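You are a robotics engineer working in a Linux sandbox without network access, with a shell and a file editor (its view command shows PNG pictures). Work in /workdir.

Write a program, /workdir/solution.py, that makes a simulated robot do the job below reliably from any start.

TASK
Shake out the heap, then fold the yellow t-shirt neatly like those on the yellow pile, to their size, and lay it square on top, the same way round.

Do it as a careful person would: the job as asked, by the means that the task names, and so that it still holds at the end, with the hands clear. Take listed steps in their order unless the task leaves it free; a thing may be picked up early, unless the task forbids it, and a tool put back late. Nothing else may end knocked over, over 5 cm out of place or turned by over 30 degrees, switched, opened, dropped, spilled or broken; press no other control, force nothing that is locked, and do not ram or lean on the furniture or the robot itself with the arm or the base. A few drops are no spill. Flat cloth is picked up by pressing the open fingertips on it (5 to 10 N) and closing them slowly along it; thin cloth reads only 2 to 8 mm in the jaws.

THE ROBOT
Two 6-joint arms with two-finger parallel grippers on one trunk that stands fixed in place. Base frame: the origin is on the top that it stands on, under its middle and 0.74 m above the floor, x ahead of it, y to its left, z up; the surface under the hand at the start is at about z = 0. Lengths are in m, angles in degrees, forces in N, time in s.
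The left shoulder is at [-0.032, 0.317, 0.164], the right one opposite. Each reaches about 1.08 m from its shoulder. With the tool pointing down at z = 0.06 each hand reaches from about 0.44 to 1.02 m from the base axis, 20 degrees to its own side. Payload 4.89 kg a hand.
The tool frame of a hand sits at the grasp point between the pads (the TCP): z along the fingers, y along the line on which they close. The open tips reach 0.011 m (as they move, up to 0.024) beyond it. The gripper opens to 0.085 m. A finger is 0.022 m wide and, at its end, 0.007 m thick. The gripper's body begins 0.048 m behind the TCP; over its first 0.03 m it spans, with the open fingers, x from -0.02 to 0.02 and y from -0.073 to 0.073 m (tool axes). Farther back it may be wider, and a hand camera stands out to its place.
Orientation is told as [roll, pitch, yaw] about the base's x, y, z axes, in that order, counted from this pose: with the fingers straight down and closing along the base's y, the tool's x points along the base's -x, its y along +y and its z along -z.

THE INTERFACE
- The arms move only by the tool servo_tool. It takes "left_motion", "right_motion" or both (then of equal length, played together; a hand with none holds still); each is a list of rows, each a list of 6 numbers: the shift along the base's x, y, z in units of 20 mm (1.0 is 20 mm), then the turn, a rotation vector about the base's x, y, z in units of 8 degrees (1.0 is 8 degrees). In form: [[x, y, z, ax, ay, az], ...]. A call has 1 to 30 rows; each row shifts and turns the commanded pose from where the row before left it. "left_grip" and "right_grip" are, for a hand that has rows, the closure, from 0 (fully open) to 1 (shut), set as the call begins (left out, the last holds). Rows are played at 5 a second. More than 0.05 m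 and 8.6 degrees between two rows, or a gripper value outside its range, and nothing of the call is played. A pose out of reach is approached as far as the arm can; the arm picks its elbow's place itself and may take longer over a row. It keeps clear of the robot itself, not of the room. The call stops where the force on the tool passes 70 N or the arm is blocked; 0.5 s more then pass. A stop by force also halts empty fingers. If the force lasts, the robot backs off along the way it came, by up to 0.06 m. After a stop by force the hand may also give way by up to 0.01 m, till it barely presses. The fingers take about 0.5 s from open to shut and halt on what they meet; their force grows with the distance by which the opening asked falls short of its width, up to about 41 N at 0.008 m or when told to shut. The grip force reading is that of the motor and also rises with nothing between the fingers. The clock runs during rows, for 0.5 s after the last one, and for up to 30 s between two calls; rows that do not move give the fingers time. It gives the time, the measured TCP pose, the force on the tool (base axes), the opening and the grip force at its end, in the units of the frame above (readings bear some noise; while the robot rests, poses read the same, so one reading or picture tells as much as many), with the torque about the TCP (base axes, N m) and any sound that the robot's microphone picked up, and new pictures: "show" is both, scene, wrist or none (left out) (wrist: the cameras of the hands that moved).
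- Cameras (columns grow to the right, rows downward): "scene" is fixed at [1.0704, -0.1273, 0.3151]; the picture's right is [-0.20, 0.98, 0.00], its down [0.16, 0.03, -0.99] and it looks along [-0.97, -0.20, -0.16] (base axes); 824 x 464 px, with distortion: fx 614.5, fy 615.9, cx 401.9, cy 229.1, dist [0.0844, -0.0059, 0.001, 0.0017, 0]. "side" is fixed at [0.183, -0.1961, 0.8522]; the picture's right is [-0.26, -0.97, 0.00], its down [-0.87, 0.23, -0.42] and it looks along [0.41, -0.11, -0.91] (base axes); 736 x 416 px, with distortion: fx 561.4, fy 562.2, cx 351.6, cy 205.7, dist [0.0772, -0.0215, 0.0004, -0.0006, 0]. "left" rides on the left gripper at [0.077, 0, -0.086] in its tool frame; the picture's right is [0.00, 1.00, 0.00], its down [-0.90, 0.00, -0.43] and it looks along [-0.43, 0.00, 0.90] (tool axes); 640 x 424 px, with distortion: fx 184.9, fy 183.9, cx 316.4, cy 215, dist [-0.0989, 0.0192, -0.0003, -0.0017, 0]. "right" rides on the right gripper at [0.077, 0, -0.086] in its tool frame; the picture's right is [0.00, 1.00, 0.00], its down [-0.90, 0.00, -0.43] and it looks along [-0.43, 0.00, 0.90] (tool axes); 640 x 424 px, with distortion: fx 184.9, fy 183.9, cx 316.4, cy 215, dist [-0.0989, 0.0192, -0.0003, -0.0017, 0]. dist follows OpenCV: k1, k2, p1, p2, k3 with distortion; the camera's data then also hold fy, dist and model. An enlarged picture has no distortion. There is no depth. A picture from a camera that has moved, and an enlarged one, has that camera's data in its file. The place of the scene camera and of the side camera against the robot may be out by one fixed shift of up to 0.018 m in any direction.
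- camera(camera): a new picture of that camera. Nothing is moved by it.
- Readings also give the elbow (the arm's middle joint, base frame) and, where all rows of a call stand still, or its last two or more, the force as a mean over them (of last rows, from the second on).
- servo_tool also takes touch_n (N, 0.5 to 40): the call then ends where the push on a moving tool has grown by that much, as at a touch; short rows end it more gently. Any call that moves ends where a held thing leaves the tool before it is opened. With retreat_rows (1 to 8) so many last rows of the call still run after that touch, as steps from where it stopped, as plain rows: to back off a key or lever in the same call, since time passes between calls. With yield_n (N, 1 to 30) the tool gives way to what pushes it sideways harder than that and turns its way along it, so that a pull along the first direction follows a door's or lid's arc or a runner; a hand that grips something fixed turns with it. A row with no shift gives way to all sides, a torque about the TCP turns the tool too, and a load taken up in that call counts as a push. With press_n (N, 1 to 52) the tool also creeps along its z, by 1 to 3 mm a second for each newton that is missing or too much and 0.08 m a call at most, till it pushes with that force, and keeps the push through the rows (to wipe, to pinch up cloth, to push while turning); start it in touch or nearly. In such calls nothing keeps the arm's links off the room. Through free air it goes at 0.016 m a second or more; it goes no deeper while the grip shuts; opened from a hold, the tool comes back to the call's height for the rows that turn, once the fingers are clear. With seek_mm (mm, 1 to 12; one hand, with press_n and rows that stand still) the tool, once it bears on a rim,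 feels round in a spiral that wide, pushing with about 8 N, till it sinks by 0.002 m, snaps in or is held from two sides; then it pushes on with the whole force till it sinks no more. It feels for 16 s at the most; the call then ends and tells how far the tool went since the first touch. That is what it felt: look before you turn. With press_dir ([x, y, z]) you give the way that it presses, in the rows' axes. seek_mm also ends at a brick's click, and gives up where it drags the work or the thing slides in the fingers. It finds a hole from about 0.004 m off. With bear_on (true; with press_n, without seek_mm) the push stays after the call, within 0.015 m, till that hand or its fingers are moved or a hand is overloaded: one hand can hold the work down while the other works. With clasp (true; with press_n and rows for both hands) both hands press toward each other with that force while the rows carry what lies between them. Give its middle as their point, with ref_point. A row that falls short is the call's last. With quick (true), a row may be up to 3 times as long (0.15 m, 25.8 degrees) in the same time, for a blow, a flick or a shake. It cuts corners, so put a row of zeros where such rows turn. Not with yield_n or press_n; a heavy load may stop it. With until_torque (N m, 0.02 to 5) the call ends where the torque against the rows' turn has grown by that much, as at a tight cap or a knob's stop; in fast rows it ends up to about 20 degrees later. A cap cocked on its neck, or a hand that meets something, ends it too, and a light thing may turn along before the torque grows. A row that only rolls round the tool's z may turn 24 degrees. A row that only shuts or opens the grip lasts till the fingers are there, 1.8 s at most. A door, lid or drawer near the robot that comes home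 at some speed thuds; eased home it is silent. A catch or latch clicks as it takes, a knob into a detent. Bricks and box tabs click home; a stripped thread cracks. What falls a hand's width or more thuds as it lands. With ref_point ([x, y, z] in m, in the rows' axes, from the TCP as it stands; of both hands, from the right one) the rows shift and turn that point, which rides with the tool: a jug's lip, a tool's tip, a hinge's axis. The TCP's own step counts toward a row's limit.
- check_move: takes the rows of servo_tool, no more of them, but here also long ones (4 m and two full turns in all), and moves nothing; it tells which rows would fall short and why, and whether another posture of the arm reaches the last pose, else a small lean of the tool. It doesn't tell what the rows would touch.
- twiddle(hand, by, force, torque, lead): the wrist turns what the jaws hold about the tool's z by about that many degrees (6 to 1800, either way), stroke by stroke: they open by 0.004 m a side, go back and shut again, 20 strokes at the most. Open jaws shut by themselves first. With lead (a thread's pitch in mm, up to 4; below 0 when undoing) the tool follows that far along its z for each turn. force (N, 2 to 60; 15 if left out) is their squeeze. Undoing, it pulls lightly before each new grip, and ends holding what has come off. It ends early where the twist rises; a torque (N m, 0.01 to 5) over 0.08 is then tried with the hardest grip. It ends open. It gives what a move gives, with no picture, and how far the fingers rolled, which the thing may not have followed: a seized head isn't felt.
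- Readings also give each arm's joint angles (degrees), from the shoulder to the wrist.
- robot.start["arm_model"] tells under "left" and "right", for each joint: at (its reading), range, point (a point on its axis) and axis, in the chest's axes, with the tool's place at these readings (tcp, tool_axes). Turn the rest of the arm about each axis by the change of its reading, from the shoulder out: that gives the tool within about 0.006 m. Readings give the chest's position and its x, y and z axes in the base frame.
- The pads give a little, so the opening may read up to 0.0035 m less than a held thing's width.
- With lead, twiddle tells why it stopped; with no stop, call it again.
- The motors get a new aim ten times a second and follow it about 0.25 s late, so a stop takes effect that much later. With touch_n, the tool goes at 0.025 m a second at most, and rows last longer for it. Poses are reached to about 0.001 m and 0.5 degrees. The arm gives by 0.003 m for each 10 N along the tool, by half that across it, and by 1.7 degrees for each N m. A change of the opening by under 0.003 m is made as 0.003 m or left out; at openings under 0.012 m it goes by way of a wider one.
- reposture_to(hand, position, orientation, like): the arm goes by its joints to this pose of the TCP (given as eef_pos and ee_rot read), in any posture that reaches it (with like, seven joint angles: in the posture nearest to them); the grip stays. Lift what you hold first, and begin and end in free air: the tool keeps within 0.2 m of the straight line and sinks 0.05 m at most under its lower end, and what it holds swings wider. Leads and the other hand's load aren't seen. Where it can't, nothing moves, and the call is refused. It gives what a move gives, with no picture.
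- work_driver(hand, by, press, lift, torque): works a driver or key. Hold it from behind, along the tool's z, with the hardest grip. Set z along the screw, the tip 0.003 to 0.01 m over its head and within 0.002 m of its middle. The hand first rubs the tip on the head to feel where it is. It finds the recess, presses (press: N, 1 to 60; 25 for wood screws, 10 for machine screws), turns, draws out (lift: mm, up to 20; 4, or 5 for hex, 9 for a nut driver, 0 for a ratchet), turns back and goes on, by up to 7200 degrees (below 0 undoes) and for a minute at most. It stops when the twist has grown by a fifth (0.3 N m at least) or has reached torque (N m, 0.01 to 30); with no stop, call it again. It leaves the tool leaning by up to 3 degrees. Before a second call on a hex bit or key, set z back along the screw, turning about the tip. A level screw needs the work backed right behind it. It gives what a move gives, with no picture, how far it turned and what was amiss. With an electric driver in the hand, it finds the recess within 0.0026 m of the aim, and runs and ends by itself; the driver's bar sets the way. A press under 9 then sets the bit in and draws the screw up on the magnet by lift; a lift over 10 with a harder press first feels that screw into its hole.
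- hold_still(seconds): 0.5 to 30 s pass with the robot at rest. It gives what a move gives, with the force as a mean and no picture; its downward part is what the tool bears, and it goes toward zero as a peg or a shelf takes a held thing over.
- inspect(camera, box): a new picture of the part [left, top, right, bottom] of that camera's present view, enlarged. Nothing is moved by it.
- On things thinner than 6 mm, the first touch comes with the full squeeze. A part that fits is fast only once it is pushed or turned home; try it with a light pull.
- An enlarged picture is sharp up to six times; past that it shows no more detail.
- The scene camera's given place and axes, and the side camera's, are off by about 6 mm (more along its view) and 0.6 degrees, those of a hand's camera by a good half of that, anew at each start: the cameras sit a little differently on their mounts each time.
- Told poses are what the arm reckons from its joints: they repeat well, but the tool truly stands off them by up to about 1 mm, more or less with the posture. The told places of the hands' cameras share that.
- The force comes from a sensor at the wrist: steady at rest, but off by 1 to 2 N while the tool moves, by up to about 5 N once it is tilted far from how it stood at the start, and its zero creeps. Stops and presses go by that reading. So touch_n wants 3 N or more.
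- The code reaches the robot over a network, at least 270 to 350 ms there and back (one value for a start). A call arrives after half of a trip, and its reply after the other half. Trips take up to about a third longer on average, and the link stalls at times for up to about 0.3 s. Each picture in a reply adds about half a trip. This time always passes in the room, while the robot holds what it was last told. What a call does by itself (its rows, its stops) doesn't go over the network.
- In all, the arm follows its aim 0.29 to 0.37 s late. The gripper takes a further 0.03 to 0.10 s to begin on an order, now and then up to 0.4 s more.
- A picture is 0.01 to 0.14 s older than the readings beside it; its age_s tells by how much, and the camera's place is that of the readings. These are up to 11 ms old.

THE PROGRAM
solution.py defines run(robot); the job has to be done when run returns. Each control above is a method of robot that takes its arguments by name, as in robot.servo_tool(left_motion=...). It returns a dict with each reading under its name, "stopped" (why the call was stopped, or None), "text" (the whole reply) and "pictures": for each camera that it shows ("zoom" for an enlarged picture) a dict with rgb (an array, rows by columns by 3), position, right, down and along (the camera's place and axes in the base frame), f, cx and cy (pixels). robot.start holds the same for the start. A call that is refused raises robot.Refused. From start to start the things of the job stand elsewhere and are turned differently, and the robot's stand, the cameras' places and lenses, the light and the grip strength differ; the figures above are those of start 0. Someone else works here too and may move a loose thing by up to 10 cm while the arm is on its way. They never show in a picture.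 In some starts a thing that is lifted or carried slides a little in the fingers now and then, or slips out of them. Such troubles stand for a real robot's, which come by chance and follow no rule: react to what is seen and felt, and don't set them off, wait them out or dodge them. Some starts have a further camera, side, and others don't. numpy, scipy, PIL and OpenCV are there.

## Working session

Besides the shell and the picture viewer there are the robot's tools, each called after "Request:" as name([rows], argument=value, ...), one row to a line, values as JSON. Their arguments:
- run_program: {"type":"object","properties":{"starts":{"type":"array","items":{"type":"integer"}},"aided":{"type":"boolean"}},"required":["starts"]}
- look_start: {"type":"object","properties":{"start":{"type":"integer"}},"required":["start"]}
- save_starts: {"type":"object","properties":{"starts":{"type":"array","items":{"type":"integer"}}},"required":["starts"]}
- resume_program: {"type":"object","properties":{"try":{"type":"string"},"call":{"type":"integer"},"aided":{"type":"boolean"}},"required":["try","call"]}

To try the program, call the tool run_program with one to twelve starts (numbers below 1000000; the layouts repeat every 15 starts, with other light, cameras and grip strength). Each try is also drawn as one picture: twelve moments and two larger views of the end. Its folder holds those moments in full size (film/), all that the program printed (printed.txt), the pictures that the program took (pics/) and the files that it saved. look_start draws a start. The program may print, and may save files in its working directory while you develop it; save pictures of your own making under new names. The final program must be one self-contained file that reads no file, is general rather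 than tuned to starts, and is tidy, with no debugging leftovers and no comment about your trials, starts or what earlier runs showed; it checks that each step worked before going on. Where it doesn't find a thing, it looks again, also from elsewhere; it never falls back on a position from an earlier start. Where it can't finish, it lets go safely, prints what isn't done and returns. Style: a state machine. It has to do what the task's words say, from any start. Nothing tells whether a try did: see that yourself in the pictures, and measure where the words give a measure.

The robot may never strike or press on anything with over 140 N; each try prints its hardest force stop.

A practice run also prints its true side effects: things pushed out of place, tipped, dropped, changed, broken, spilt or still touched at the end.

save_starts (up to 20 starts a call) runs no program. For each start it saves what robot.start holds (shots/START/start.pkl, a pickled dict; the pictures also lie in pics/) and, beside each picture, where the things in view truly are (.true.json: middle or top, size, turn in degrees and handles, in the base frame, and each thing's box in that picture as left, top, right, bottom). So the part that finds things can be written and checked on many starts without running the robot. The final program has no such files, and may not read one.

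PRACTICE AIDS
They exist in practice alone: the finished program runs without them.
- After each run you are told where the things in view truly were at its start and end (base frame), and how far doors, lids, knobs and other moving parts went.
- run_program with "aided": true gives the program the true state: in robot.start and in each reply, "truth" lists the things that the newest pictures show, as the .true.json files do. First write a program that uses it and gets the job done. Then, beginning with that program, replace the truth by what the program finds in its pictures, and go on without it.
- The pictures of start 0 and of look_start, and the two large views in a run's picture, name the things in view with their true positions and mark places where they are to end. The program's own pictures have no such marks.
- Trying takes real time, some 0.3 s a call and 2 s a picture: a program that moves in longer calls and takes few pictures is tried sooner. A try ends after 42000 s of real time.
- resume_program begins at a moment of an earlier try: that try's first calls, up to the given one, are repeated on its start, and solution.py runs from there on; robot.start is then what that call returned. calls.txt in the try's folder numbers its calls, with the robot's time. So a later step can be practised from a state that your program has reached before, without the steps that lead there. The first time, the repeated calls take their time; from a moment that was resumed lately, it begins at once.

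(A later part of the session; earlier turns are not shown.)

```bash
cd /workdir; cat prog/a_geo.py prog/b_room.py
```

```text
"""Shakes out a heaped t-shirt, folds it like those on the pile and lays it on top.

A state machine (Job, at the end) looks at the cloth after every step and picks
the next one from what it sees. Lengths are in m, angles in degrees.
"""
import itertools
import math
from collections import Counter, namedtuple
from contextlib import suppress
from enum import Enum, auto

import cv2
import numpy as np
from numpy.linalg import norm
from scipy import ndimage
from scipy.spatial.transform import Rotation

HANDS = ('left', 'right')
OTHER = {'left': 'right', 'right': 'left'}
SIDE = {'left': 1.0, 'right': -1.0}
AHEAD = np.array([1.0, 0.0])
UP = np.array([0.0, 0.0, 1.0])
DOWN = np.diag([-1.0, 1.0, -1.0])  # tool axes with the fingers straight down
OPEN = 0.085                       # widest opening of the jaws
TIP = 0.024                        # from the TCP to the shut fingertips
EMPTY = 0.0008                     # shut jaws that read less hold nothing
THICK = 0.016                      # and those that read more hold more than a pinch of cloth


class Trouble(Exception):
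    """A step did not go as planned."""


# ---------------------------------------------------------------- geometry

def unit(v):
    return np.asarray(v, float) / max(norm(v), 1e-9)


def at(xy, z):
    return np.array([xy[0], xy[1], z], float)


def perp(d):
    return np.array([-d[1], d[0]])


def heading(d):
    return math.degrees(math.atan2(d[1], d[0]))


def way(angle):
    return np.array([math.cos(math.radians(angle)), math.sin(math.radians(angle))])


def swing(d, e):
    """The shortest turn from direction d to direction e."""
    return (heading(e) - heading(d) + 180) % 360 - 180


def turning(vector):
    return Rotation.from_rotvec(vector, degrees=True).as_matrix()


def spin(angle):
    return turning(UP * angle)


def lean(d, angle):
    """The turn that moves the wrist towards d."""
    return turning(at(perp(unit(d)), 0) * angle)


def jaws(d):
    """Tool axes that point down and close along d."""
    return spin(heading(d) - 90) @ DOWN


def pose(xy, z, axes):
    """The TCP pose that has the shut fingertips at a point."""
    return at(xy, z) - TIP * axes[:, 2], axes


class Frame:
    """Shirt coordinates on the table: u across, v from the collar towards the hem."""

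    def __init__(self, origin, down):
        self.o = np.asarray(origin, float)
        self.v = unit(down)
        self.u = -perp(self.v)

    def __call__(self, u, v):
        return self.o + np.multiply.outer(u, self.u) + np.multiply.outer(v, self.v)

    def of(self, xy):
        return (np.asarray(xy) - self.o) @ np.array([self.u, self.v]).T


class Pile(namedtuple('Pile', 'frame width length height print_at')):
    """The top shirt of the pile; its frame starts at the collar."""

    @property
    def middle(self):
        return self.frame(0, self.length / 2)

    def corners(self, grow=0.0):
        u = np.array([-1, 1, 1, -1]) * (self.width / 2 + grow)
        return self.frame(u, self.length / 2 + np.array([-1, -1, 1, 1]) * (self.length / 2 + grow))

    def beside(self, xy):
        """How far points lie outside the pile, seen from above."""
        half = np.array([self.width, self.length]) / 2
        return norm(np.maximum(abs(self.frame.of(xy) - [0, half[1]]) - half, 0), axis=-1)
# ---------------------------------------------------------------- room for the arms
# A path is a list of waypoints. A waypoint maps a hand to its (position, axes) and may also
# give "step", the longest row on the way there, "leg", its part of the path, and "care",
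# how much it matters there that both tools lean as planned.

BASES = {hand: np.array([0.06, 0.42 * SIDE[hand]]) for hand in HANDS}
BALLS = [3, 3, 8, 4, 8, 4, 3, 5, 2, 3, 2]  # per link, from the base to the fingers
RADII = np.repeat([.06, .06, .05, .056, .04, .042, .042, .043, .024, .028, .016], BALLS)
UPPER_ARM, ELBOW, WRIST, FINGERS = 6, 14, 26, 43  # where their balls begin
MAST = np.array([[[0, 0, 0.02], [0, 0, 0.07]]
                 + [[-0.3 * t, 0, 0.1 + t] for t in np.arange(20) * 0.04]])
MAST_RADII = np.array([0.055] * 2 + [0.024] * 20)
LEANS = np.array([(a, b) for a in range(-45, 46, 15) for b in range(-45, 46, 15)
                  if math.hypot(a, b) < 50])  # about the tool's x and y
LEANINGS = turning(np.c_[LEANS, np.zeros(len(LEANS))])

PARKS = [(0.42, 0.3), (0.42, 0.48), (0.42, 0.1), (0.35, 0.68), (0.2, 0.8), (0.5, -0.1)]  # of the left hand
LENS = np.array([0.077, 0, -0.086])  # a hand's camera in its tool frame

Plan = namedtuple('Plan', 'cost path hands')
Lookout = namedtuple('Lookout', 'cost clear hand waypoint')


class Edge(namedtuple('Edge', 'normal distance wall')):
    """An edge of the table."""

    def beyond(self, xy):
        return xy @ self.normal - self.distance


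def posture(hand, p, axes):
    """For TCP poses: the reserve of reach and joint range, and balls that cover the arm."""
    mirror = np.array([1.0, -SIDE[hand], 1.0])
    p, x, z = p * mirror, axes[:, :, 0] * mirror, axes[:, :, 2] * mirror
    y = np.cross(z, x)
    shoulder = at(BASES['right'], 0.164) + 0 * p
    wrist3 = p - 0.242 * z
    d = wrist3 - shoulder
    radius = norm(d[:, :2], axis=1)
    pan = np.arctan2(d[:, 1], d[:, 0]) - np.arcsin(0.134 / np.maximum(radius, 0.135))
    out = np.stack([np.cos(pan), np.sin(pan), 0 * pan], 1)
    n = np.cross(UP, out)
    a = np.cross(z, n)
    a /= np.maximum(norm(a, axis=1, keepdims=True), 1e-6)
    wrist2 = wrist3 - 0.1 * a
    wrist1 = wrist2 - 0.134 * n
    d = wrist1 - shoulder
    span = norm(d, axis=1)
    bend = np.arccos(np.clip((span ** 2 - 0.425 ** 2 - 0.392 ** 2) / (2 * 0.425 * 0.392), -1, 1))
    lift = np.arctan2((d * out).sum(1), d[:, 2]) - np.arccos(
        np.clip((span ** 2 + 0.425 ** 2 - 0.392 ** 2) / (2 * span * 0.425), -1, 1))
    elbow = shoulder + 0.425 * (np.sin(lift)[:, None] * out + np.cos(lift)[:, None] * UP)
    pitch = lift + bend + np.arctan2(a[:, 2], (a * out).sum(1))
    yaw = np.arcsin(np.clip((z * n).sum(1), -1, 1))
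    roll = np.arctan2((y * a).sum(1), -(x * a).sum(1))
    spare = np.array([[160], [160], [55], [65], [165]]) - np.degrees(
        [abs(pan), bend, -pitch, abs(yaw), abs(roll)])
    links = [(shoulder - 0.12 * UP, shoulder + 0.02 * UP),
             (shoulder + 0.06 * n, shoulder + 0.158 * n),
             (shoulder + 0.138 * n, elbow + 0.138 * n),
             (elbow - 0.012 * n, elbow + 0.147 * n),
             (elbow + 0.007 * n, wrist1 + 0.007 * n),
             (wrist1 - 0.013 * n, wrist2),
             (wrist2 - 0.01 * a, wrist3 + 0.01 * a),
             (wrist3 - 0.02 * z, p - 0.085 * z),
             (p + 0.045 * x - 0.105 * z, p + 0.08 * x - 0.095 * z),
             (p - 0.06 * z - 0.035 * y, p - 0.06 * z + 0.035 * y),
             (p - 0.012 * y, p + 0.012 * y)]
    balls = [u[:, None] + (v - u)[:, None] * np.linspace(0, 1, count)[:, None]
             for (u, v), count in zip(links, BALLS)]
    reserve = np.min([0.805 - span, radius - 0.145, 0.003 * spare.min(0)], 0)
    return reserve, np.concatenate(balls, 1) * mirror


def gap(a, radii_a, b, radii_b):
    """The least gap between two sets of balls, pose by pose."""
    square = (a * a).sum(2)[:, :, None] + (b * b).sum(2)[:, None] - 2 * a @ b.transpose(0, 2, 1)
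    return (np.sqrt(np.maximum(square, 0)) - radii_a[:, None] - radii_b).min((1, 2))


def between_arms(left, right):
    return gap(left, RADII, right, RADII) - 0.012


def sight(eye, targets, balls):
    """The least gap between the lines of sight to the targets and the first balls of an arm."""
    rays = (targets - eye)[:, None]
    t = np.clip(((balls - eye) * rays).sum(2) / (rays * rays).sum(2), 0, 1)
    return (norm(eye + t[..., None] * rays - balls, axis=2) - RADII[:len(balls)]).min()


def sample(path, step, turn):
    """Poses along a path for each hand of its first waypoint; later ones may leave a hand out."""
    now = {hand: path[0][hand] for hand in HANDS if hand in path[0]}
    points = {hand: [p[None]] for hand, (p, _) in now.items()}
    turns = {hand: [axes[None]] for hand, (_, axes) in now.items()}
    for waypoint in path[1:]:
        goal = {hand: waypoint.get(hand, now[hand]) for hand in now}
        moves = {hand: (goal[hand][0] - p,
                        Rotation.from_matrix(goal[hand][1] @ axes.T).as_rotvec(degrees=True))
                 for hand, (p, axes) in now.items()}
        longest = min(step, waypoint.get('step', step))
        count = max(1, *(math.ceil(max(norm(shift) / longest, norm(twist) / turn) - 1e-6)
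                         for shift, twist in moves.values()))
        t = np.arange(1, count + 1)[:, None] / count
        for hand, (shift, twist) in moves.items():
            points[hand].append(now[hand][0] + t * shift)
            turns[hand].append(turning(t * twist) @ now[hand][1])
        now = goal
    return {hand: (np.concatenate(points[hand]), np.concatenate(turns[hand])) for hand in now}


def poses_of(waypoint):
    return {hand: waypoint[hand] for hand in HANDS if hand in waypoint}


def raised(waypoint, height):
    return {hand: (p + UP * height, axes) for hand, (p, axes) in poses_of(waypoint).items()}


def leg(plan, name):
    return [waypoint for waypoint in plan.path if waypoint.get('leg') == name]


class Room:
    """What stands round the arms, and paths that keep clear of it."""

    def __init__(self):
        self.edges = []
        self.pile = None
        self.caution = 0.0  # more room to keep, once an arm has fallen short

    def on_table(self, xy):
        """How far points lie within the table's edges."""
        return -np.max([edge.beyond(xy) for edge in self.edges], 0)

    def off_walls(self, xy):
        return np.min([-edge.beyond(xy) + (not edge.wall) for edge in self.edges]
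                      + [np.ones(xy.shape[:-1])], 0)

    def clearance(self, hand, p, axes):
        """The room that one arm has to spare at each pose, and its balls."""
        reserve, balls = posture(hand, p, axes)
        moving, radii = balls[:, UPPER_ARM:], RADII[UPPER_ARM:]
        spare = [reserve,
                 gap(balls[:, :ELBOW], RADII[:ELBOW], balls[:, WRIST:], RADII[WRIST:]) - 0.05,
                 gap(moving, radii, MAST, MAST_RADII) - 0.022,
                 (balls[:, UPPER_ARM:FINGERS, 2] - RADII[UPPER_ARM:FINGERS]).min(1) + 0.01,
                 (self.off_walls(moving[..., :2]) - radii).min(1) - 0.016]
        if self.pile:
            above = np.maximum(moving[..., 2] - self.pile.height, 0)
            spare.append((np.hypot(self.pile.beside(moving[..., :2]), above) - radii).min(1))
        return np.min(spare, 0) - self.caution, balls

    def margin(self, path):
        """The least room along a path of both hands; below zero it can't be played."""
        bare = [poses_of(waypoint) for waypoint in path]
        spare, balls = zip(*(self.clearance(hand, *poses)
                             for hand, poses in sample(bare, 0.04, 10).items()))
        return min(np.min(spare), between_arms(*balls).min())

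    def ease(self, path):
        """Leans the tools about their tips where the arms need the room; gives cost and path.

        The first waypoint is a pinch: there they may only lean about the line of closing.
        """
        if self.margin(path) > 0.008:
            return 0.0, path
        dense = [path[0]]
        for waypoint in path[1:]:
            poses = sample([dense[-1], poses_of(waypoint)], 0.07, 30)
            dense += [{**waypoint, **{hand: (p[i], axes[i]) for hand, (p, axes) in poses.items()}}
                      for i in range(1, len(poses['left'][0]))]
        size = norm(LEANS, axis=1)
        change = norm(LEANS[:, None] - LEANS, axis=2)
        change = 1e-4 * change + 1e-5 * change ** 2
        pinching = np.where((LEANS[:, 0] == 0) & (size <= 30), 4e-4 * size ** 2, 9.0)
        total, trail = pinching[:, None] + pinching, []
        for waypoint in dense:
            leant, spare, balls = {}, {}, {}
            for hand in HANDS:
                p, axes = waypoint[hand]
                options = axes @ LEANINGS
                leant[hand] = (p + TIP * (axes[:, 2] - options[:, :, 2]), options)
                spare[hand], balls[hand] = self.clearance(hand, *leant[hand])
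            i, j = np.nonzero(np.logical_and.outer(
                *(spare[hand] > min(0, spare[hand].max() - 0.01) for hand in HANDS)))
            room = np.full(total.shape, -0.2)
            room[i, j] = np.minimum(between_arms(balls['left'][i], balls['right'][j]),
                                    np.minimum(spare['left'][i], spare['right'][j]))
            hop = change if trail else np.where(change > 0, 99.0, 0.0)
            first = total[:, None, :] + hop[:, :, None]
            second = first.min(0)[:, :, None] + hop
            trail.append((first.argmin(0), second.argmin(1), leant))
            ahead = np.cross(UP, unit(waypoint['left'][0] - waypoint['right'][0]))
            uneven = abs(np.subtract.outer(*(leant[hand][1][:, :, 2] @ ahead for hand in HANDS)))
            care = waypoint.get('care', 0)
            total = (second.min(1) + (5e-5 + 2e-4 * care) * (size[:, None] + size) + 0.2 * care * uneven
                     + 3 * np.maximum(0.01 - room, 0) + (room < 0.002))
        i, j = np.unravel_index(total.argmin(), total.shape)
        for waypoint, (first, second, leant) in reversed(list(enumerate(trail))):
            dense[waypoint] = {**dense[waypoint], **{hand: (leant[hand][0][k], leant[hand][1][k])
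                                                     for hand, k in zip(HANDS, (i, j))}}
            j = second[i, j]
            i = first[i, j]
        return 0.1 * total.min(), dense

    def choose(self, plans, tries=3):
        """The cheapest of the plans that has room, its tools leant as needed, or None."""
        def promise(plan):
            return (plan.cost + max(0.01 - self.margin(plan.path), 0)
                    + max(0.004 - self.margin(plan.path[:1]), 0))

        best = None
        for n, plan in enumerate(sorted(plans, key=promise)[:3 * tries]):
            if best and (n >= tries or best.cost <= plan.cost + 0.001):
                break
            cost, path = self.ease(plan.path)
            cost += plan.cost
            if (not best or cost < best.cost) and self.margin(path) > 0:
                best = Plan(cost, path, plan.hands)
        return best

    def parks(self, hand):
        """Poses where an idle hand has room to wait, and its arm's balls at each."""
        p = np.array([(x, y * SIDE[hand], 0.28) for x, y in PARKS])
        spare, balls = self.clearance(hand, p, np.tile(DOWN, (len(p), 1, 1)))
        return [((p[i], DOWN), balls[i]) for i in np.nonzero(spare >= min(0.01, spare.max()))[0]]

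    def parked(self, path):
        """The path, with a place out of the way for a hand that it leaves idle."""
        for hand in set(HANDS) - set(path[0]):
            busy = posture(OTHER[hand], *sample(path, 0.06, 20)[OTHER[hand]])[1]
            park, _ = max(self.parks(hand),
                          key=lambda park: min(between_arms(busy, park[1][None]).min(), 0.06))
            path = [{**path[0], hand: park}] + path[1:]
        return path

    def lookouts(self, now, xy, height, size, hands=HANDS, yaws=(0, 45, -45)):
        """Waypoints from which a hand's camera sees a ring round a point past both arms, best first."""
        ring = np.array([at(xy + size * way(angle), 0.02) for angle in range(0, 360, 45)])
        options = []
        for hand, yaw, shift in itertools.product(
                hands, yaws, [(0, 0)] + [0.12 * way(angle) for angle in range(0, 360, 60)]):
            eye = at(xy - 0.15 * height * way(yaw) + shift, height)
            axes = Rotation.align_vectors([at(xy, 0) - eye], [at(0.15 * way(yaw), -1)])[0].as_matrix()
            axes = axes @ spin(yaw) @ DOWN
            p = eye - axes @ LENS
            spare, own = self.clearance(hand, p[None], axes[None])
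            for park, other in self.parks(OTHER[hand]) if spare[0] > 0.005 else ():
                clear = min(sight(eye, ring, own[0, :WRIST]), sight(eye, ring, other), 0.02)
                cost = (norm(shift) + 0.002 * abs(yaw) - 10 * clear + 0.02 * norm(p - now[hand][0])
                        + 0.02 * norm(park[0] - now[OTHER[hand]][0]))
                if between_arms(own, other[None])[0] > 0.01:
                    options.append(Lookout(cost, clear > 0, hand, {hand: (p, axes), OTHER[hand]: park}))
        return sorted(options, key=lambda option: option.cost)

    def route(self, start, goal):
        """A path through free air between two waypoints, or None."""
        def high(waypoint):
            return {hand: (at(p, max(p[2], 0.14)), axes) for hand, (p, axes) in waypoint.items()}

        goal = {**start, **goal}
        a, b = high(start), high(goal)
        home = {hand: (np.array([0.42, 0.28 * SIDE[hand], 0.25]), DOWN) for hand in HANDS}
        half = {hand: ((a[hand][0] + b[hand][0]) / 2, spin(-30 * SIDE[hand]) @ DOWN) for hand in HANDS}
        vias = [[]] + [[{hand: b[hand]}] for hand in HANDS]
        for stop in (half, home):
            vias += [[stop]] + [[{**b, hand: stop[hand]}] for hand in HANDS]
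            vias += [[{hand: stop[hand]}, {OTHER[hand]: b[OTHER[hand]]}] for hand in HANDS]
        vias += [[{hand: home[hand]}, home] + last for hand in HANDS
                 for last in ([], [{'left': b['left']}], [{'right': b['right']}])]
        ends = min(self.margin([a]), self.margin([b])) - 0.002
        margins = []
        for via in vias:
            margins.append(self.margin([a] + via + [b]))
            if margins[-1] > min(ends, 0.035):
                break
        if max(margins) < min(ends, 0.004) - 0.01:
            return None
        return without_stops(start, [a] + vias[np.argmax(margins)] + [b, goal])


def without_stops(start, path):
    now, moving = dict(start), []
    for waypoint in path:
        if any(norm(p - now[hand][0]) + norm(axes - now[hand][1]) > 1e-3
               for hand, (p, axes) in waypoint.items()):
            moving.append(waypoint)
        now.update(waypoint)
    return moving
```

```bash
cd /workdir; cat prog/c_arms.py
```

```text
# ---------------------------------------------------------------- moving

ROW = np.array([0.02] * 3 + [8.0] * 3)  # the units of a row
ZOOM = [130, 10, 502, 256]              # the part of a hand's picture above its fingers


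class Arms:
    """The two arms: where they have been told to be, and the moves that handle cloth."""

    def __init__(self, robot, room):
        self.robot, self.room, self.last = robot, room, robot.start
        self.aim = self.poses()
        self.plan = None  # the plan of the cloth that is being held
        self.offsets = {hand: np.zeros(2) for hand in HANDS}  # of the cameras, to the right and down

    def poses(self):
        return {hand: (np.array(self.last[hand + '_eef_pos']), Rotation.from_euler(
            'xyz', self.last[hand + '_ee_rot'], degrees=True).as_matrix() @ DOWN) for hand in HANDS}

    def force(self, hand):
        return np.array(self.last[hand + '_force'])

    def width(self, hand):
        return self.last[hand + '_grip_width']

    def call(self, rows, grip, **options):
        """One call of rows, each a shift and a turn, with the jaws' openings by hand."""
        aim = dict(self.aim)
        for hand in rows:
            options[hand + '_motion'] = (rows[hand] / ROW).tolist()
            if hand in grip:
                options[hand + '_grip'] = 1 - grip[hand] / OPEN
            for row in rows[hand]:
                aim[hand] = (aim[hand][0] + row[:3], turning(row[3:]) @ aim[hand][1])
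        self.last = self.robot.servo_tool(**options)
        log_call(self.last)
        self.aim = self.poses()
        if self.last['stopped']:
            if 'touch_n' not in options:
                raise Trouble(self.last['stopped'])
            return
        for hand, (p, axes) in aim.items():
            now, force = self.aim[hand][0], self.force(hand)
            if hand in rows and 'press_n' in options:
                self.aim[hand] = (now - UP * 0.0003 * force[2], axes)
            elif norm(p - now) > 0.015 or norm(axes - self.aim[hand][1]) > 0.15:
                self.room.caution = min(self.room.caution + 0.003, 0.006)
                raise Trouble(f'the {hand} arm fell short')
            elif norm(p - now) < 0.004 or norm(force) > 2.5:
                self.aim[hand] = (p, axes)

    def go(self, path, grip=(), **options):
        """Plays a path from where the hands are."""
        start = {hand: self.aim[hand] for hand in HANDS
                 if hand in grip or any(hand in waypoint for waypoint in path)}
        rows = {hand: np.c_[np.diff(p, axis=0), Rotation.from_matrix(
            axes[1:] @ axes[:-1].transpose(0, 2, 1)).as_rotvec(degrees=True)]
            for hand, (p, axes) in sample([start] + (path or [{}]), 0.049, 8.5).items()}
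        count = max(map(len, rows.values()), default=0)
        for first in range(0, count, 30):
            self.call({hand: rows[hand][first:first + 30] for hand in rows}, grip,
                      **(options if first + 30 >= count else {}))

    def shift(self, hands, shifts, grip=(), **options):
        self.call(dict.fromkeys(hands, np.c_[shifts, np.zeros((len(shifts), 3))]), grip, **options)

    def travel(self, goal, grip=(), then=(), **options):
        """Goes through free air to a waypoint, and from there along a path."""
        path = self.room.route(self.aim, goal)
        if path is None:
            raise Trouble('no free way')
        self.go(path + list(then), grip, **options)

    def pinch(self, plan, width, force=7):
        """Presses the open fingertips on the cloth at the start of a plan and shuts them."""
        if not plan:
            raise Trouble('no room for the arms')
        hands, start = plan.hands, poses_of(plan.path[0])
        shorter = np.interp(width, [0.02, 0.047, 0.065], [0.0002, 0.003, 0.0065])
        touching = {hand: (p + shorter * axes[:, 2] + UP * (abs(axes[2, :2]) @ (0.011, width / 2)),
                           axes) for hand, (p, axes) in start.items() if hand in hands}
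        self.travel({**start, **raised(touching, 0.05)}, dict.fromkeys(hands, width),
                    [raised(touching, 0.008), raised(touching, -0.0012)])
        self.plan = plan
        for _ in range(5):
            if all(3 < self.force(hand)[2] < 14 for hand in hands):
                break
            self.shift(hands, np.zeros((3, 3)), press_n=force, press_dir=[0, 0, -1])
        self.shift(hands, np.zeros((1, 3)), dict.fromkeys(hands, 0), press_n=force, press_dir=[0, 0, -1])
        self.check_hold()

    def check_hold(self):
        if not all(EMPTY < self.width(hand) < THICK for hand in self.plan.hands):
            raise Trouble('the cloth is not in the fingers')

    def follow(self, name, **options):
        """Takes the cloth along one leg of its plan."""
        self.go(leg(self.plan, name), **options)
        self.check_hold()

    def shake(self, d, strokes):
        stroke = at(d, 0)
        self.shift(self.plan.hands, [stroke / 2] + [-stroke, stroke] * (strokes - 1)
                   + [-stroke, stroke / 2], quick=True)
        self.check_hold()

    def stretch(self, most):
        """Pulls the hands apart until the cloth is taut; the rest of the plan keeps that width."""
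        span = self.aim['left'][0] - self.aim['right'][0]
        row = np.r_[0.005 * unit(span), 0, 0, 0]
        self.call({hand: np.tile(row * SIDE[hand], (round(most / 0.01), 1)) for hand in HANDS}, (),
                  touch_n=3.5)
        self.check_hold()
        more = (norm(self.aim['left'][0] - self.aim['right'][0]) - norm(span) - 0.012) / 2
        for waypoint in leg(self.plan, 'lay'):
            for hand in HANDS:
                p, axes = waypoint[hand]
                waypoint[hand] = (p + more * SIDE[hand] * unit(span), axes)

    def release(self, path=None):
        """Opens the jaws and draws them off the cloth, along a path or else backwards."""
        hands, self.plan = self.plan.hands, None
        back = {hand: (p - 0.018 * axes[:, 2], axes) for hand, (p, axes) in self.aim.items()
                if hand in hands}
        clear = {hand: (p - 0.017 * axes[:, 2] + 0.025 * UP, axes) for hand, (p, axes) in back.items()}
        self.go([{}, {}] + (path or [back, clear]), dict.fromkeys(hands, 0.032))

    def put_back(self):
        """Takes held cloth back the way it came, and lets go of it."""
        if not self.plan:
            return
        poses = sample([poses_of(waypoint) for waypoint in self.plan.path], 0.04, 8)
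        reached = sum(norm(p - self.aim[hand][0], axis=1) for hand, (p, _) in poses.items()).argmin()
        back = [{hand: (p[i], axes[i]) for hand, (p, axes) in poses.items()}
                for i in range(reached - 1, 0, -1)]
        try:
            if reached:
                self.go(back + [{**raised(self.plan.path[0], 0.012), 'step': 0.02}])
        finally:
            self.release()

    def look_from(self, lookout):
        """An enlarged picture, its camera's place put right."""
        self.travel(lookout.waypoint, {lookout.hand: OPEN})
        log_call(None)
        picture = self.robot.inspect(camera=lookout.hand, box=ZOOM)['pictures']['zoom']
        offset = self.offsets[lookout.hand] @ [picture['right'], picture['down']]
        return {**picture, 'position': picture['position'] + offset}

    def look(self, xy, height, size):
        """A picture from above a point, with no arm in the way."""
        lookouts = self.room.lookouts(self.aim, xy, height, size)
        if not lookouts:
            raise Trouble('no place to look from')
        return self.look_from(lookouts[0])

    def look_round(self, xy, height, size):
        """Pictures of a point by each hand, turned two ways and from two places each."""
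        for hand, yaw in itertools.product(HANDS, (45, -45)):
            lookouts = [lookout for lookout in self.room.lookouts(self.aim, xy, height, size, [hand], [yaw])
                        if lookout.clear]
            for lookout in max(itertools.combinations(lookouts, 2), default=lookouts, key=lambda pair: (
                    norm(pair[0].waypoint[hand][0] - pair[1].waypoint[hand][0]) - pair[1].cost / 2)):
                yield hand, self.look_from(lookout)
```

```bash
cd /workdir; cat prog/d_see.py
```

```text
# ---------------------------------------------------------------- seeing

FLOOR = -0.74


def project(picture, points):
    """Pixels of points in a picture; far outside for what lies behind the camera."""
    d = points - np.asarray(picture['position'])
    z = d @ np.asarray(picture['along'])
    seen = z > 1e-3
    x, y = (d @ np.asarray(picture[axis]) / np.maximum(z, 1e-3) for axis in ('right', 'down'))
    if picture.get('dist') is not None:
        k1, k2, p1, p2, k3 = picture['dist']
        r = x * x + y * y
        seen &= r < 9
        s = 1 + k1 * r + k2 * r ** 2 + k3 * r ** 3
        x, y = (x * s + 2 * p1 * x * y + p2 * (r + 2 * x * x),
                y * s + p1 * (r + 2 * y * y) + 2 * p2 * x * y)
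    pixels = np.stack([picture['f'] * x + picture['cx'],
                       picture.get('fy', picture['f']) * y + picture['cy']], -1)
    return np.where(seen[..., None], pixels, -1e4).astype(np.float32)


class View:
    """A hand camera's picture, redrawn as a map of the level plane at height z."""

    def __init__(self, picture, middle, z, half=0.42, cell=0.002):
        self.picture, self.z, self.cell = picture, z, cell
        self.corner = np.asarray(middle, float) + half
        n = int(2 * half / cell)
        self.xy = self.place(np.stack(np.meshgrid(np.arange(n), np.arange(n)), -1))
        pixels = project(picture, np.dstack([self.xy, np.full((n, n), z)]))
        rows, columns = picture['rgb'].shape[:2]
        rows = min(rows, picture['cy'] + 0.2 * picture['f'])  # the fingers begin there
        self.seen = ((pixels > 1) & (pixels < [columns - 2, rows - 2])).all(-1)
        rgb = cv2.remap(picture['rgb'], pixels, None, cv2.INTER_LINEAR)
        self.rgb = cv2.GaussianBlur(rgb, (0, 0), 0.6).astype(np.float32)
        bright = self.rgb[..., :2].max(-1)
        self.cloth = (bright - self.rgb[..., 2] > 0.48 * bright) & (bright > 30) & self.seen

    def place(self, pixel):
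        return self.corner - np.asarray(pixel, float)[..., ::-1] * self.cell

    def pixel(self, xy):
        return ((self.corner - np.asarray(xy, float)) / self.cell)[..., ::-1]

    def read(self, layer, xy):
        column, row = np.moveaxis(self.pixel(xy), -1, 0)
        return ndimage.map_coordinates(layer, [row, column], order=1, mode='nearest')

    def hidden_by(self, pile):
        """The part of the map that the pile covers."""
        eye, foot = np.asarray(self.picture['position']), pile.corners(0.008)
        top = eye[:2] + (foot - eye[:2]) * (eye[2] - self.z) / (eye[2] - pile.height)
        hull = cv2.convexHull(np.int32(self.pixel(np.r_[foot, top])))
        return cv2.fillPoly(np.zeros(self.seen.shape, np.uint8), [hull], 1) > 0

    def pieces(self, mask):
        mask = cv2.morphologyEx(mask.astype(np.uint8), cv2.MORPH_OPEN, np.ones((3, 3)))
        contours = cv2.findContours(mask, cv2.RETR_EXTERNAL, cv2.CHAIN_APPROX_NONE)[0]
        return [c for c in contours if cv2.contourArea(c) * self.cell ** 2 > 0.006]

    def cloth_near(self, xy, without=None):
        """The piece of cloth nearest to a point, leaving out a pile; None if there is none."""
        pieces = self.pieces(self.cloth & ~self.hidden_by(without) if without else self.cloth)
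        point = tuple(self.pixel(xy).tolist())
        if not pieces:
            return None
        return Cloth(self, max(pieces, key=lambda c: cv2.pointPolygonTest(c, point, True)))


class Part:
    """A stretch of the shirt's outline, given by its right half, and the seam that runs along it."""

    def __init__(self, half, inward, seam=None):
        corners = np.array([(-u, v) for u, v in half[::-1]] + half)
        points, normals = [], []
        for a, b in zip(corners, corners[1:]):
            count = round(norm(b - a) / 0.008)
            points += [a + (b - a) * (i + 0.5) / count for i in range(count)]
            normals += [perp(unit(b - a)) * inward] * count
        self.points, self.normals, self.seam = np.array(points), np.array(normals), seam


def arc(half_width, v, bow):
    u = np.linspace(-half_width, half_width, 30)
    return np.c_[u, v - bow * u * u]


LENGTH = 0.43       # of the flat shirt, from the collar's tips to the hem
PRINT_AREA = 0.0024  # of the green picture on its chest
COLLAR_LINE = [(0.025, 0.011), (0.053, 0), (0.06, 0.013)]
COLLAR = Part(COLLAR_LINE + [(0.08, 0.021)], 1, arc(0.05, 0.031, 4.2))
NECK = Part(COLLAR_LINE + [(0.138, 0.044)], 1, COLLAR.seam)
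HEM = Part([(0.154, 0), (0.155, -0.06)], -1, arc(0.13, -0.018, 0))

Fit = namedtuple('Fit', 'misfit frame')


class Cloth:
    """One piece of cloth in a view."""

    def __init__(self, view, contour):
        self.view = view
        self.mask = cv2.drawContours(np.zeros(view.seen.shape, np.uint8), [contour], 0, 1, -1) > 0
        self.points = view.xy[self.mask]
        self.outline = view.place(contour[:, 0])
        self.middle = self.points.mean(0)
        self.whole = bool(ndimage.binary_erosion(view.seen, iterations=2)[self.mask].all())
        inside, outside = (ndimage.distance_transform_edt(m) for m in (self.mask, ~self.mask))
        depth = np.where(self.mask, inside - 0.5, 0.5 - outside)
        self.depth = cv2.GaussianBlur(depth, (0, 0), 1) * view.cell
        hue = view.rgb[..., 1] / (view.rgb[..., 0] + 1)
        self.print = view.xy[(hue > 1.35 * np.median(hue[self.mask])) & (self.depth > 0.003)]
        self.print_shown = len(self.print) * view.cell ** 2 / PRINT_AREA
        shade = np.log(view.rgb[..., :2].sum(-1) + 10)
        self.seams = cv2.GaussianBlur(shade, (0, 0), 3) - cv2.GaussianBlur(shade, (0, 0), 0.7)

    def within(self, xy):
        """How far points lie within the outline."""
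        return self.view.read(self.depth, xy)

    def inward(self, xy, reach=0.004):
        slope = np.stack([self.within(xy + d) - self.within(xy - d) for d in np.eye(2) * reach], -1)
        return slope / np.maximum(norm(slope, axis=-1, keepdims=True), 1e-9)

    def rim(self, start, d):
        """How far the cloth reaches from a point along d."""
        t = np.arange(0, 0.5, 0.001)
        return t[self.within(start + t[:, None] * d) > 0].max(initial=0)

    def sides(self, frame, v):
        """How far the cloth reaches to either side of the frame's axis, by the sign of u."""
        return {s: self.rim(frame(0, v), s * frame.u) for s in (1, -1)}

    def reach(self, frame, side, first, last):
        """Where the outline reaches farthest to one side between two values of v: its v and u."""
        u, v = frame.of(self.outline).T
        k = np.argmax(np.where((first < v) & (v < last), side * u - 0.3 * abs(v - first - 0.05), -1))
        return v[k], side * u[k]

    def length(self, frame):
        """How far the cloth reaches along the frame's axis."""
        return np.mean([self.rim(frame(u, 0), frame.v) for u in (-0.04, 0, 0.04)])

    def midline(self, frame, first, last):
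        """The frame, moved and turned to lie midway between the sides from one v to another."""
        v = np.linspace(first, last, 8)
        sides = [self.sides(frame, x) for x in v]
        slope, u = np.polyfit(v, [(s[1] - s[-1]) / 2 for s in sides], 1)
        return Frame(frame(u, 0), frame.v + slope * frame.u)

    def ends(self, bias):
        """Points of the outline that stick out most, one for each direction; bias favours one."""
        spokes = self.outline - self.middle
        worth = norm(spokes, axis=1) + spokes @ bias
        while worth.max() > 0:
            point = self.outline[worth.argmax()]
            yield point
            worth[norm(self.outline - point, axis=1) < 0.08] = 0

    def tip(self, point):
        """Where to pinch a corner of the outline, and the way into the cloth from there."""
        d = unit(self.points[norm(self.points - point, axis=1) < 0.035].mean(0) - point)
        return point + 0.016 * d, d

    def seam(self, frame, line):
        """How clearly a seam shows along a line."""
        return max(self.view.read(self.seams, frame(line[:, 0], line[:, 1] + shift)).mean()
                   for shift in np.linspace(-0.008, 0.008, 9))

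    def settle(self, part, frame):
        """Slides a part of the outline from a frame onto the cloth's rim."""
        origin, axes = frame.o, np.array([frame.u, frame.v])
        for _ in range(12):
            xy = part.points @ axes + origin
            middle, error, slope = xy.mean(0), self.within(xy), self.inward(xy)
            weight = 1 / np.sqrt(1 + (error / 0.005) ** 2)
            rates = np.c_[slope, (perp((xy - middle).T).T * slope).sum(1)] * weight[:, None]
            move = np.linalg.solve(rates.T @ rates + np.diag([1e-2, 1e-2, 1e-4]),
                                   -rates.T @ (error * weight))
            turn = spin(math.degrees(move[2]))[:2, :2].T
            origin, axes = (origin - middle) @ turn + middle + move[:2], axes @ turn
        xy = part.points @ axes + origin
        askew = 1 - (self.inward(xy) * (part.normals @ axes)).sum(1)
        misfit = np.minimum(abs(self.within(xy)), 0.02).mean() + 0.01 * askew.mean()
        return Fit(misfit, Frame(origin, axes[1]))

    def find(self, part):
        """The place along the whole rim where a part of the outline and its seam fit best."""
        rim = self.outline[::3]
        normal = self.inward(rim, 0.012)
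        fits = []
        for k in np.array([1, 3, 5]) * len(part.points) // 6:
            angle = np.arctan2(normal[:, 1], normal[:, 0]) - math.radians(heading(part.normals[k]))
            axes = Rotation.from_rotvec(np.outer(-angle, UP)).as_matrix()[:, :2, :2]
            origin = rim - part.points[k] @ axes
            xy, inward = part.points @ axes + origin[:, None], part.normals @ axes
            error = sum(np.minimum(abs(self.within(xy + d * inward) - d), 0.02).mean(1)
                        for d in (0.008, -0.008))
            fits += [self.settle(part, Frame(origin[i], axes[i, 1])) for i in np.argsort(error)[:3]]
        fits = [Fit(misfit + 0.004 * np.clip(1 - self.seam(frame, part.seam) / 0.025, 0, 1), frame)
                for misfit, frame in fits]
        return min(fits, key=lambda fit: fit.misfit)

    def collar_near(self, frame):
        """The frame, moved to where the collar has got to; None if it doesn't show there."""
        fit = min((self.settle(COLLAR, Frame(frame(u, v), frame.v))
                   for u in (-0.03, -0.015, 0, 0.015, 0.03) for v in (0, 0.02)),
                  key=lambda fit: fit.misfit)
        log('   collar', fit.misfit, frame.of(fit.frame.o), swing(frame.v, fit.frame.v))
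        if fit.misfit < 0.004 and abs(swing(frame.v, fit.frame.v)) < 20:
            return Frame(fit.frame.o, frame.v)
        return None

    def box(self):
        """The smallest rectangle round the cloth: its middle, long direction, length and width."""
        middle, size, angle = cv2.minAreaRect(self.outline.astype(np.float32))
        return np.array(middle), way(angle + 90 * (size[1] > size[0])), max(size), min(size)

    def squareness(self):
        _, _, length, width = self.box()
        return len(self.points) * self.view.cell ** 2 / (length * width)


def overview(pictures, z):
    return [View(picture, (0.2, 0), z, 1.2, 0.008) for picture in pictures]


def table_outline(pictures):
    """The table's four edges, all taken for walls; the table is told by its tint."""
    tints = []
    for view in overview(pictures, 0):
        red, green, blue = np.moveaxis(view.rgb, -1, 0)
        total = red + green + blue + 1
        plain = view.seen & (total > 120) & (blue > 0.7 * np.maximum(red, green))
        tint = np.where(plain, (2 * green - red - blue) / total, np.nan)
        tints.append(tint - np.nanmedian(tint[norm(view.xy - (0.3, 0), axis=-1) < 0.22]))
    known = np.isfinite(tints).any(0)
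    xy = view.xy[known]
    vote = np.clip(np.nanmedian(np.array(tints)[:, known], 0) / 0.02 + 1, -1, 1)
    marks = np.arange(-1.6, 1.6, 0.004)

    def rectangle(angle):
        normals = np.array([way(angle + 90 * k) for k in range(4)])
        far, limits = xy @ normals.T, normals @ (0.3, 0) + 0.15
        for k in list(range(4)) * 3:
            band = np.delete(far < limits, k, 1).all(1)
            sums = np.histogram(far[band, k], marks, weights=vote[band])[0].cumsum()
            limits[k] = marks[1 + sums.argmax()]
        return sums.max(), angle, normals, limits

    best = max(map(rectangle, range(0, 90, 3)), key=lambda found: found[0])
    best = max(map(rectangle, best[1] + np.linspace(-2, 2, 9)), key=lambda found: found[0])
    return [Edge(normal, limit, True) for normal, limit in zip(*best[2:])]


def floor_behind(pictures, edge, edges):
    """Whether two pictures show the same pattern on the floor, running along behind an edge."""
    patterns, bands = [], []
    for picture in pictures:
        view, eye = View(picture, (0.3, 0), FLOOR, 2.4, 0.015), np.asarray(picture['position'])
        slopes = np.gradient(cv2.GaussianBlur(np.log(view.rgb.sum(-1) + 30), (0, 0), 1.5))
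        patterns.append(np.clip(np.dstack(slopes) @ perp(edge.normal), -0.01, 0.01))
        xy = eye[:2] + (view.xy - eye[:2]) * eye[2] / (eye[2] - FLOOR)
        bands.append(ndimage.binary_erosion(view.seen, iterations=5)
                     & (sum(edge.beyond(xy) > 0 for edge in edges) == 1)
                     & (0.04 < edge.beyond(xy)) & (edge.beyond(xy) < 0.45))
    for i, j in itertools.combinations(range(len(pictures)), 2):
        both = bands[i] & bands[j]
        log('   floor', heading(edge.normal), i, j, both.sum() > 300 and np.corrcoef(patterns[i][both], patterns[j][both])[0, 1])
        if both.sum() > 300 and np.corrcoef(patterns[i][both], patterns[j][both])[0, 1] > 0.22:
            return True
    return False


def open_edges(pictures, edges, poses, cloths):
    """The edges; one is no wall if the robot is over it, or cloth is near and the floor shows."""
    robot = np.concatenate([MAST[0]] + [posture(hand, p[None], axes[None])[1][0]
                                        for hand, (p, axes) in poses.items()])

    def free(edge):
        return edge.beyond(robot[:, :2]).max() > 0 or (
            any(edge.beyond(cloth.middle) > -0.25 for cloth in cloths)
            and floor_behind(pictures, edge, edges))

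    return [edge._replace(wall=not free(edge)) for edge in edges]


def find_cloths(pictures, edges):
    """The pieces of cloth on the table, the squarest first."""
    views = overview(pictures, 0.03)
    votes = sum(view.cloth * 1.0 - 0.4 * view.seen for view in views)
    mask = (votes > 0) & np.all([edge.beyond(views[0].xy) < 0.05 for edge in edges], 0)
    return sorted((Cloth(views[0], piece) for piece in views[0].pieces(mask)),
                  key=lambda cloth: -cloth.squareness())


def locate_print(sights, near):
    """The height of the chest print near a point and the offsets of the hands' cameras that make
    the rays to it meet, or None."""
    rows, sums = [0.05 * np.eye(7)[3:]], [np.zeros(4)]
    for hand, picture in sights:
        cloth = View(picture, near, 0.04, 0.2).cloth_near(near)
        if cloth and 0.7 < cloth.print_shown < 1.4:
            ray = unit(at(cloth.print.mean(0), cloth.view.z) - picture['position'])
            across = np.eye(3) - np.outer(ray, ray)
            slack = -np.array([picture['right'], picture['down']]).T
            rows.append(across @ np.hstack([np.eye(3)] + [slack * (hand == other) for other in HANDS]))
            sums.append(across @ picture['position'])
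    rows, sums = np.concatenate(rows), np.concatenate(sums)
    found = np.linalg.lstsq(rows, sums, rcond=None)[0]
    log('print', found, len(sums), abs(rows @ found - sums).max())
    if len(sums) < 13 or abs(rows @ found - sums).max() > 0.004:
        return None
    return found[2], dict(zip(HANDS, found[3:].reshape(2, 2)))


def read_pile(cloth):
    """The top shirt of a pile, or None if the cloth is not a folded shirt with its print up."""
    if not cloth or not cloth.whole or cloth.squareness() < 0.85 or cloth.print_shown < 0.6:
        return None
    middle, down, length, width = cloth.box()
    down = down * np.sign((cloth.print.mean(0) - middle) @ down)
    frame = Frame(middle - down * length / 2, down)
    return Pile(frame, width, length, cloth.view.z, frame.of(cloth.print.mean(0))[1])


def is_bare(cloth, pile):
    """Whether the pile looks as it did before the shirt was laid on it."""
    now = read_pile(cloth)
    return bool(now) and max(abs(now.width - pile.width), abs(now.length - pile.length),
                             abs(now.print_at - pile.print_at)) < 0.005


def lies_flat(cloth, frame, hem, neck):
    """Whether hem and shoulders both show, squarely and at the shirt's full length."""
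    u, v = neck.frame.of(hem.frame.o)
    width = min(sum(cloth.sides(frame, x).values()) for x in (0.25, 0.32, 0.39))
    log('see', hem.misfit, neck.misfit, u, v, width, cloth.print_shown, heading(hem.frame.v), heading(neck.frame.v))
    return (hem.misfit < 0.0045 and neck.misfit < 0.005 and abs(u) < 0.03
            and v > LENGTH - 0.02 and width > 0.275)


def side_marks(cloth, frame, side, width):
    """Where sleeve and hem of one side still have to be folded in: v, u and the u of the fold."""
    sleeve, out = cloth.reach(frame, side, 0.06, 0.2)
    sleeve += 0.012 * (out > 0.21)
    marks = []
    for v, inset, loss in ((sleeve, 0.014, 0.011 if out > 0.2 else 0.005),
                           (cloth.length(frame) - 0.02, 0.012, 0.008)):
        sides = cloth.sides(frame, v)
        if sides[side] > width / 2 + 0.03:
            if sides[-side] < width / 2 + 0.03:
                crease = np.clip(width - sides[-side], width / 2 - 0.012, width / 2 + 0.012)
            else:
                crease = width / 2 + 0.01 * (v > 0.3)  # the first fold draws the hem along
            marks.append((v, sides[side] - inset, crease + loss))
    return marks


def is_packet(cloth, frame, pile):
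    """Whether the shirt is folded square, to the size of those on the pile."""
    length = cloth.length(frame)
    widths = [sum(cloth.sides(frame, v).values()) for v in np.linspace(0.05, length - 0.03, 5)]
    log('   packet', length, np.array(widths), cloth.squareness())
    return (0 < length - pile.length < 0.048 and cloth.squareness() > 0.8
            and max(abs(width - pile.width) for width in widths) < 0.03)


def left_behind(pictures, frame):
    """Whether cloth still lies where the shoulders were lifted from."""
    v = np.linspace(0.03, 0.055, 5)
    for side, picture in itertools.product((1, -1), pictures):
        view = View(picture, frame.o, 0.004, 0.15)
        patch = np.concatenate([frame(side * u, v) for u in (0.045, 0.06, 0.075)])
        log('   left behind', side, view.read(view.cloth * 1.0, patch).mean(), view.read(view.seen * 1.0, patch).mean())
        if view.read(view.cloth * 1.0, patch).mean() > 0.6:
            return True
    return False


def tops_pile(cloth, pile):
    """Whether a shirt lies square on the pile, print up and collar the same way."""
    if not cloth or cloth.print_shown < 0.6:
        return False
    uv = pile.frame.of(cloth.outline)
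    edges = np.r_[uv.min(0), uv.max(0)] - [-pile.width / 2, 0, pile.width / 2, pile.length]
    u, v = pile.frame.of(cloth.print.mean(0))
    log('   check', edges, u, v, pile.print_at, cloth.squareness(), cloth.print_shown)
    return (abs(edges).max() < 0.024 and abs(u) < 0.02 and abs(v - pile.print_at) < 0.03
            and cloth.squareness() > 0.82)
```

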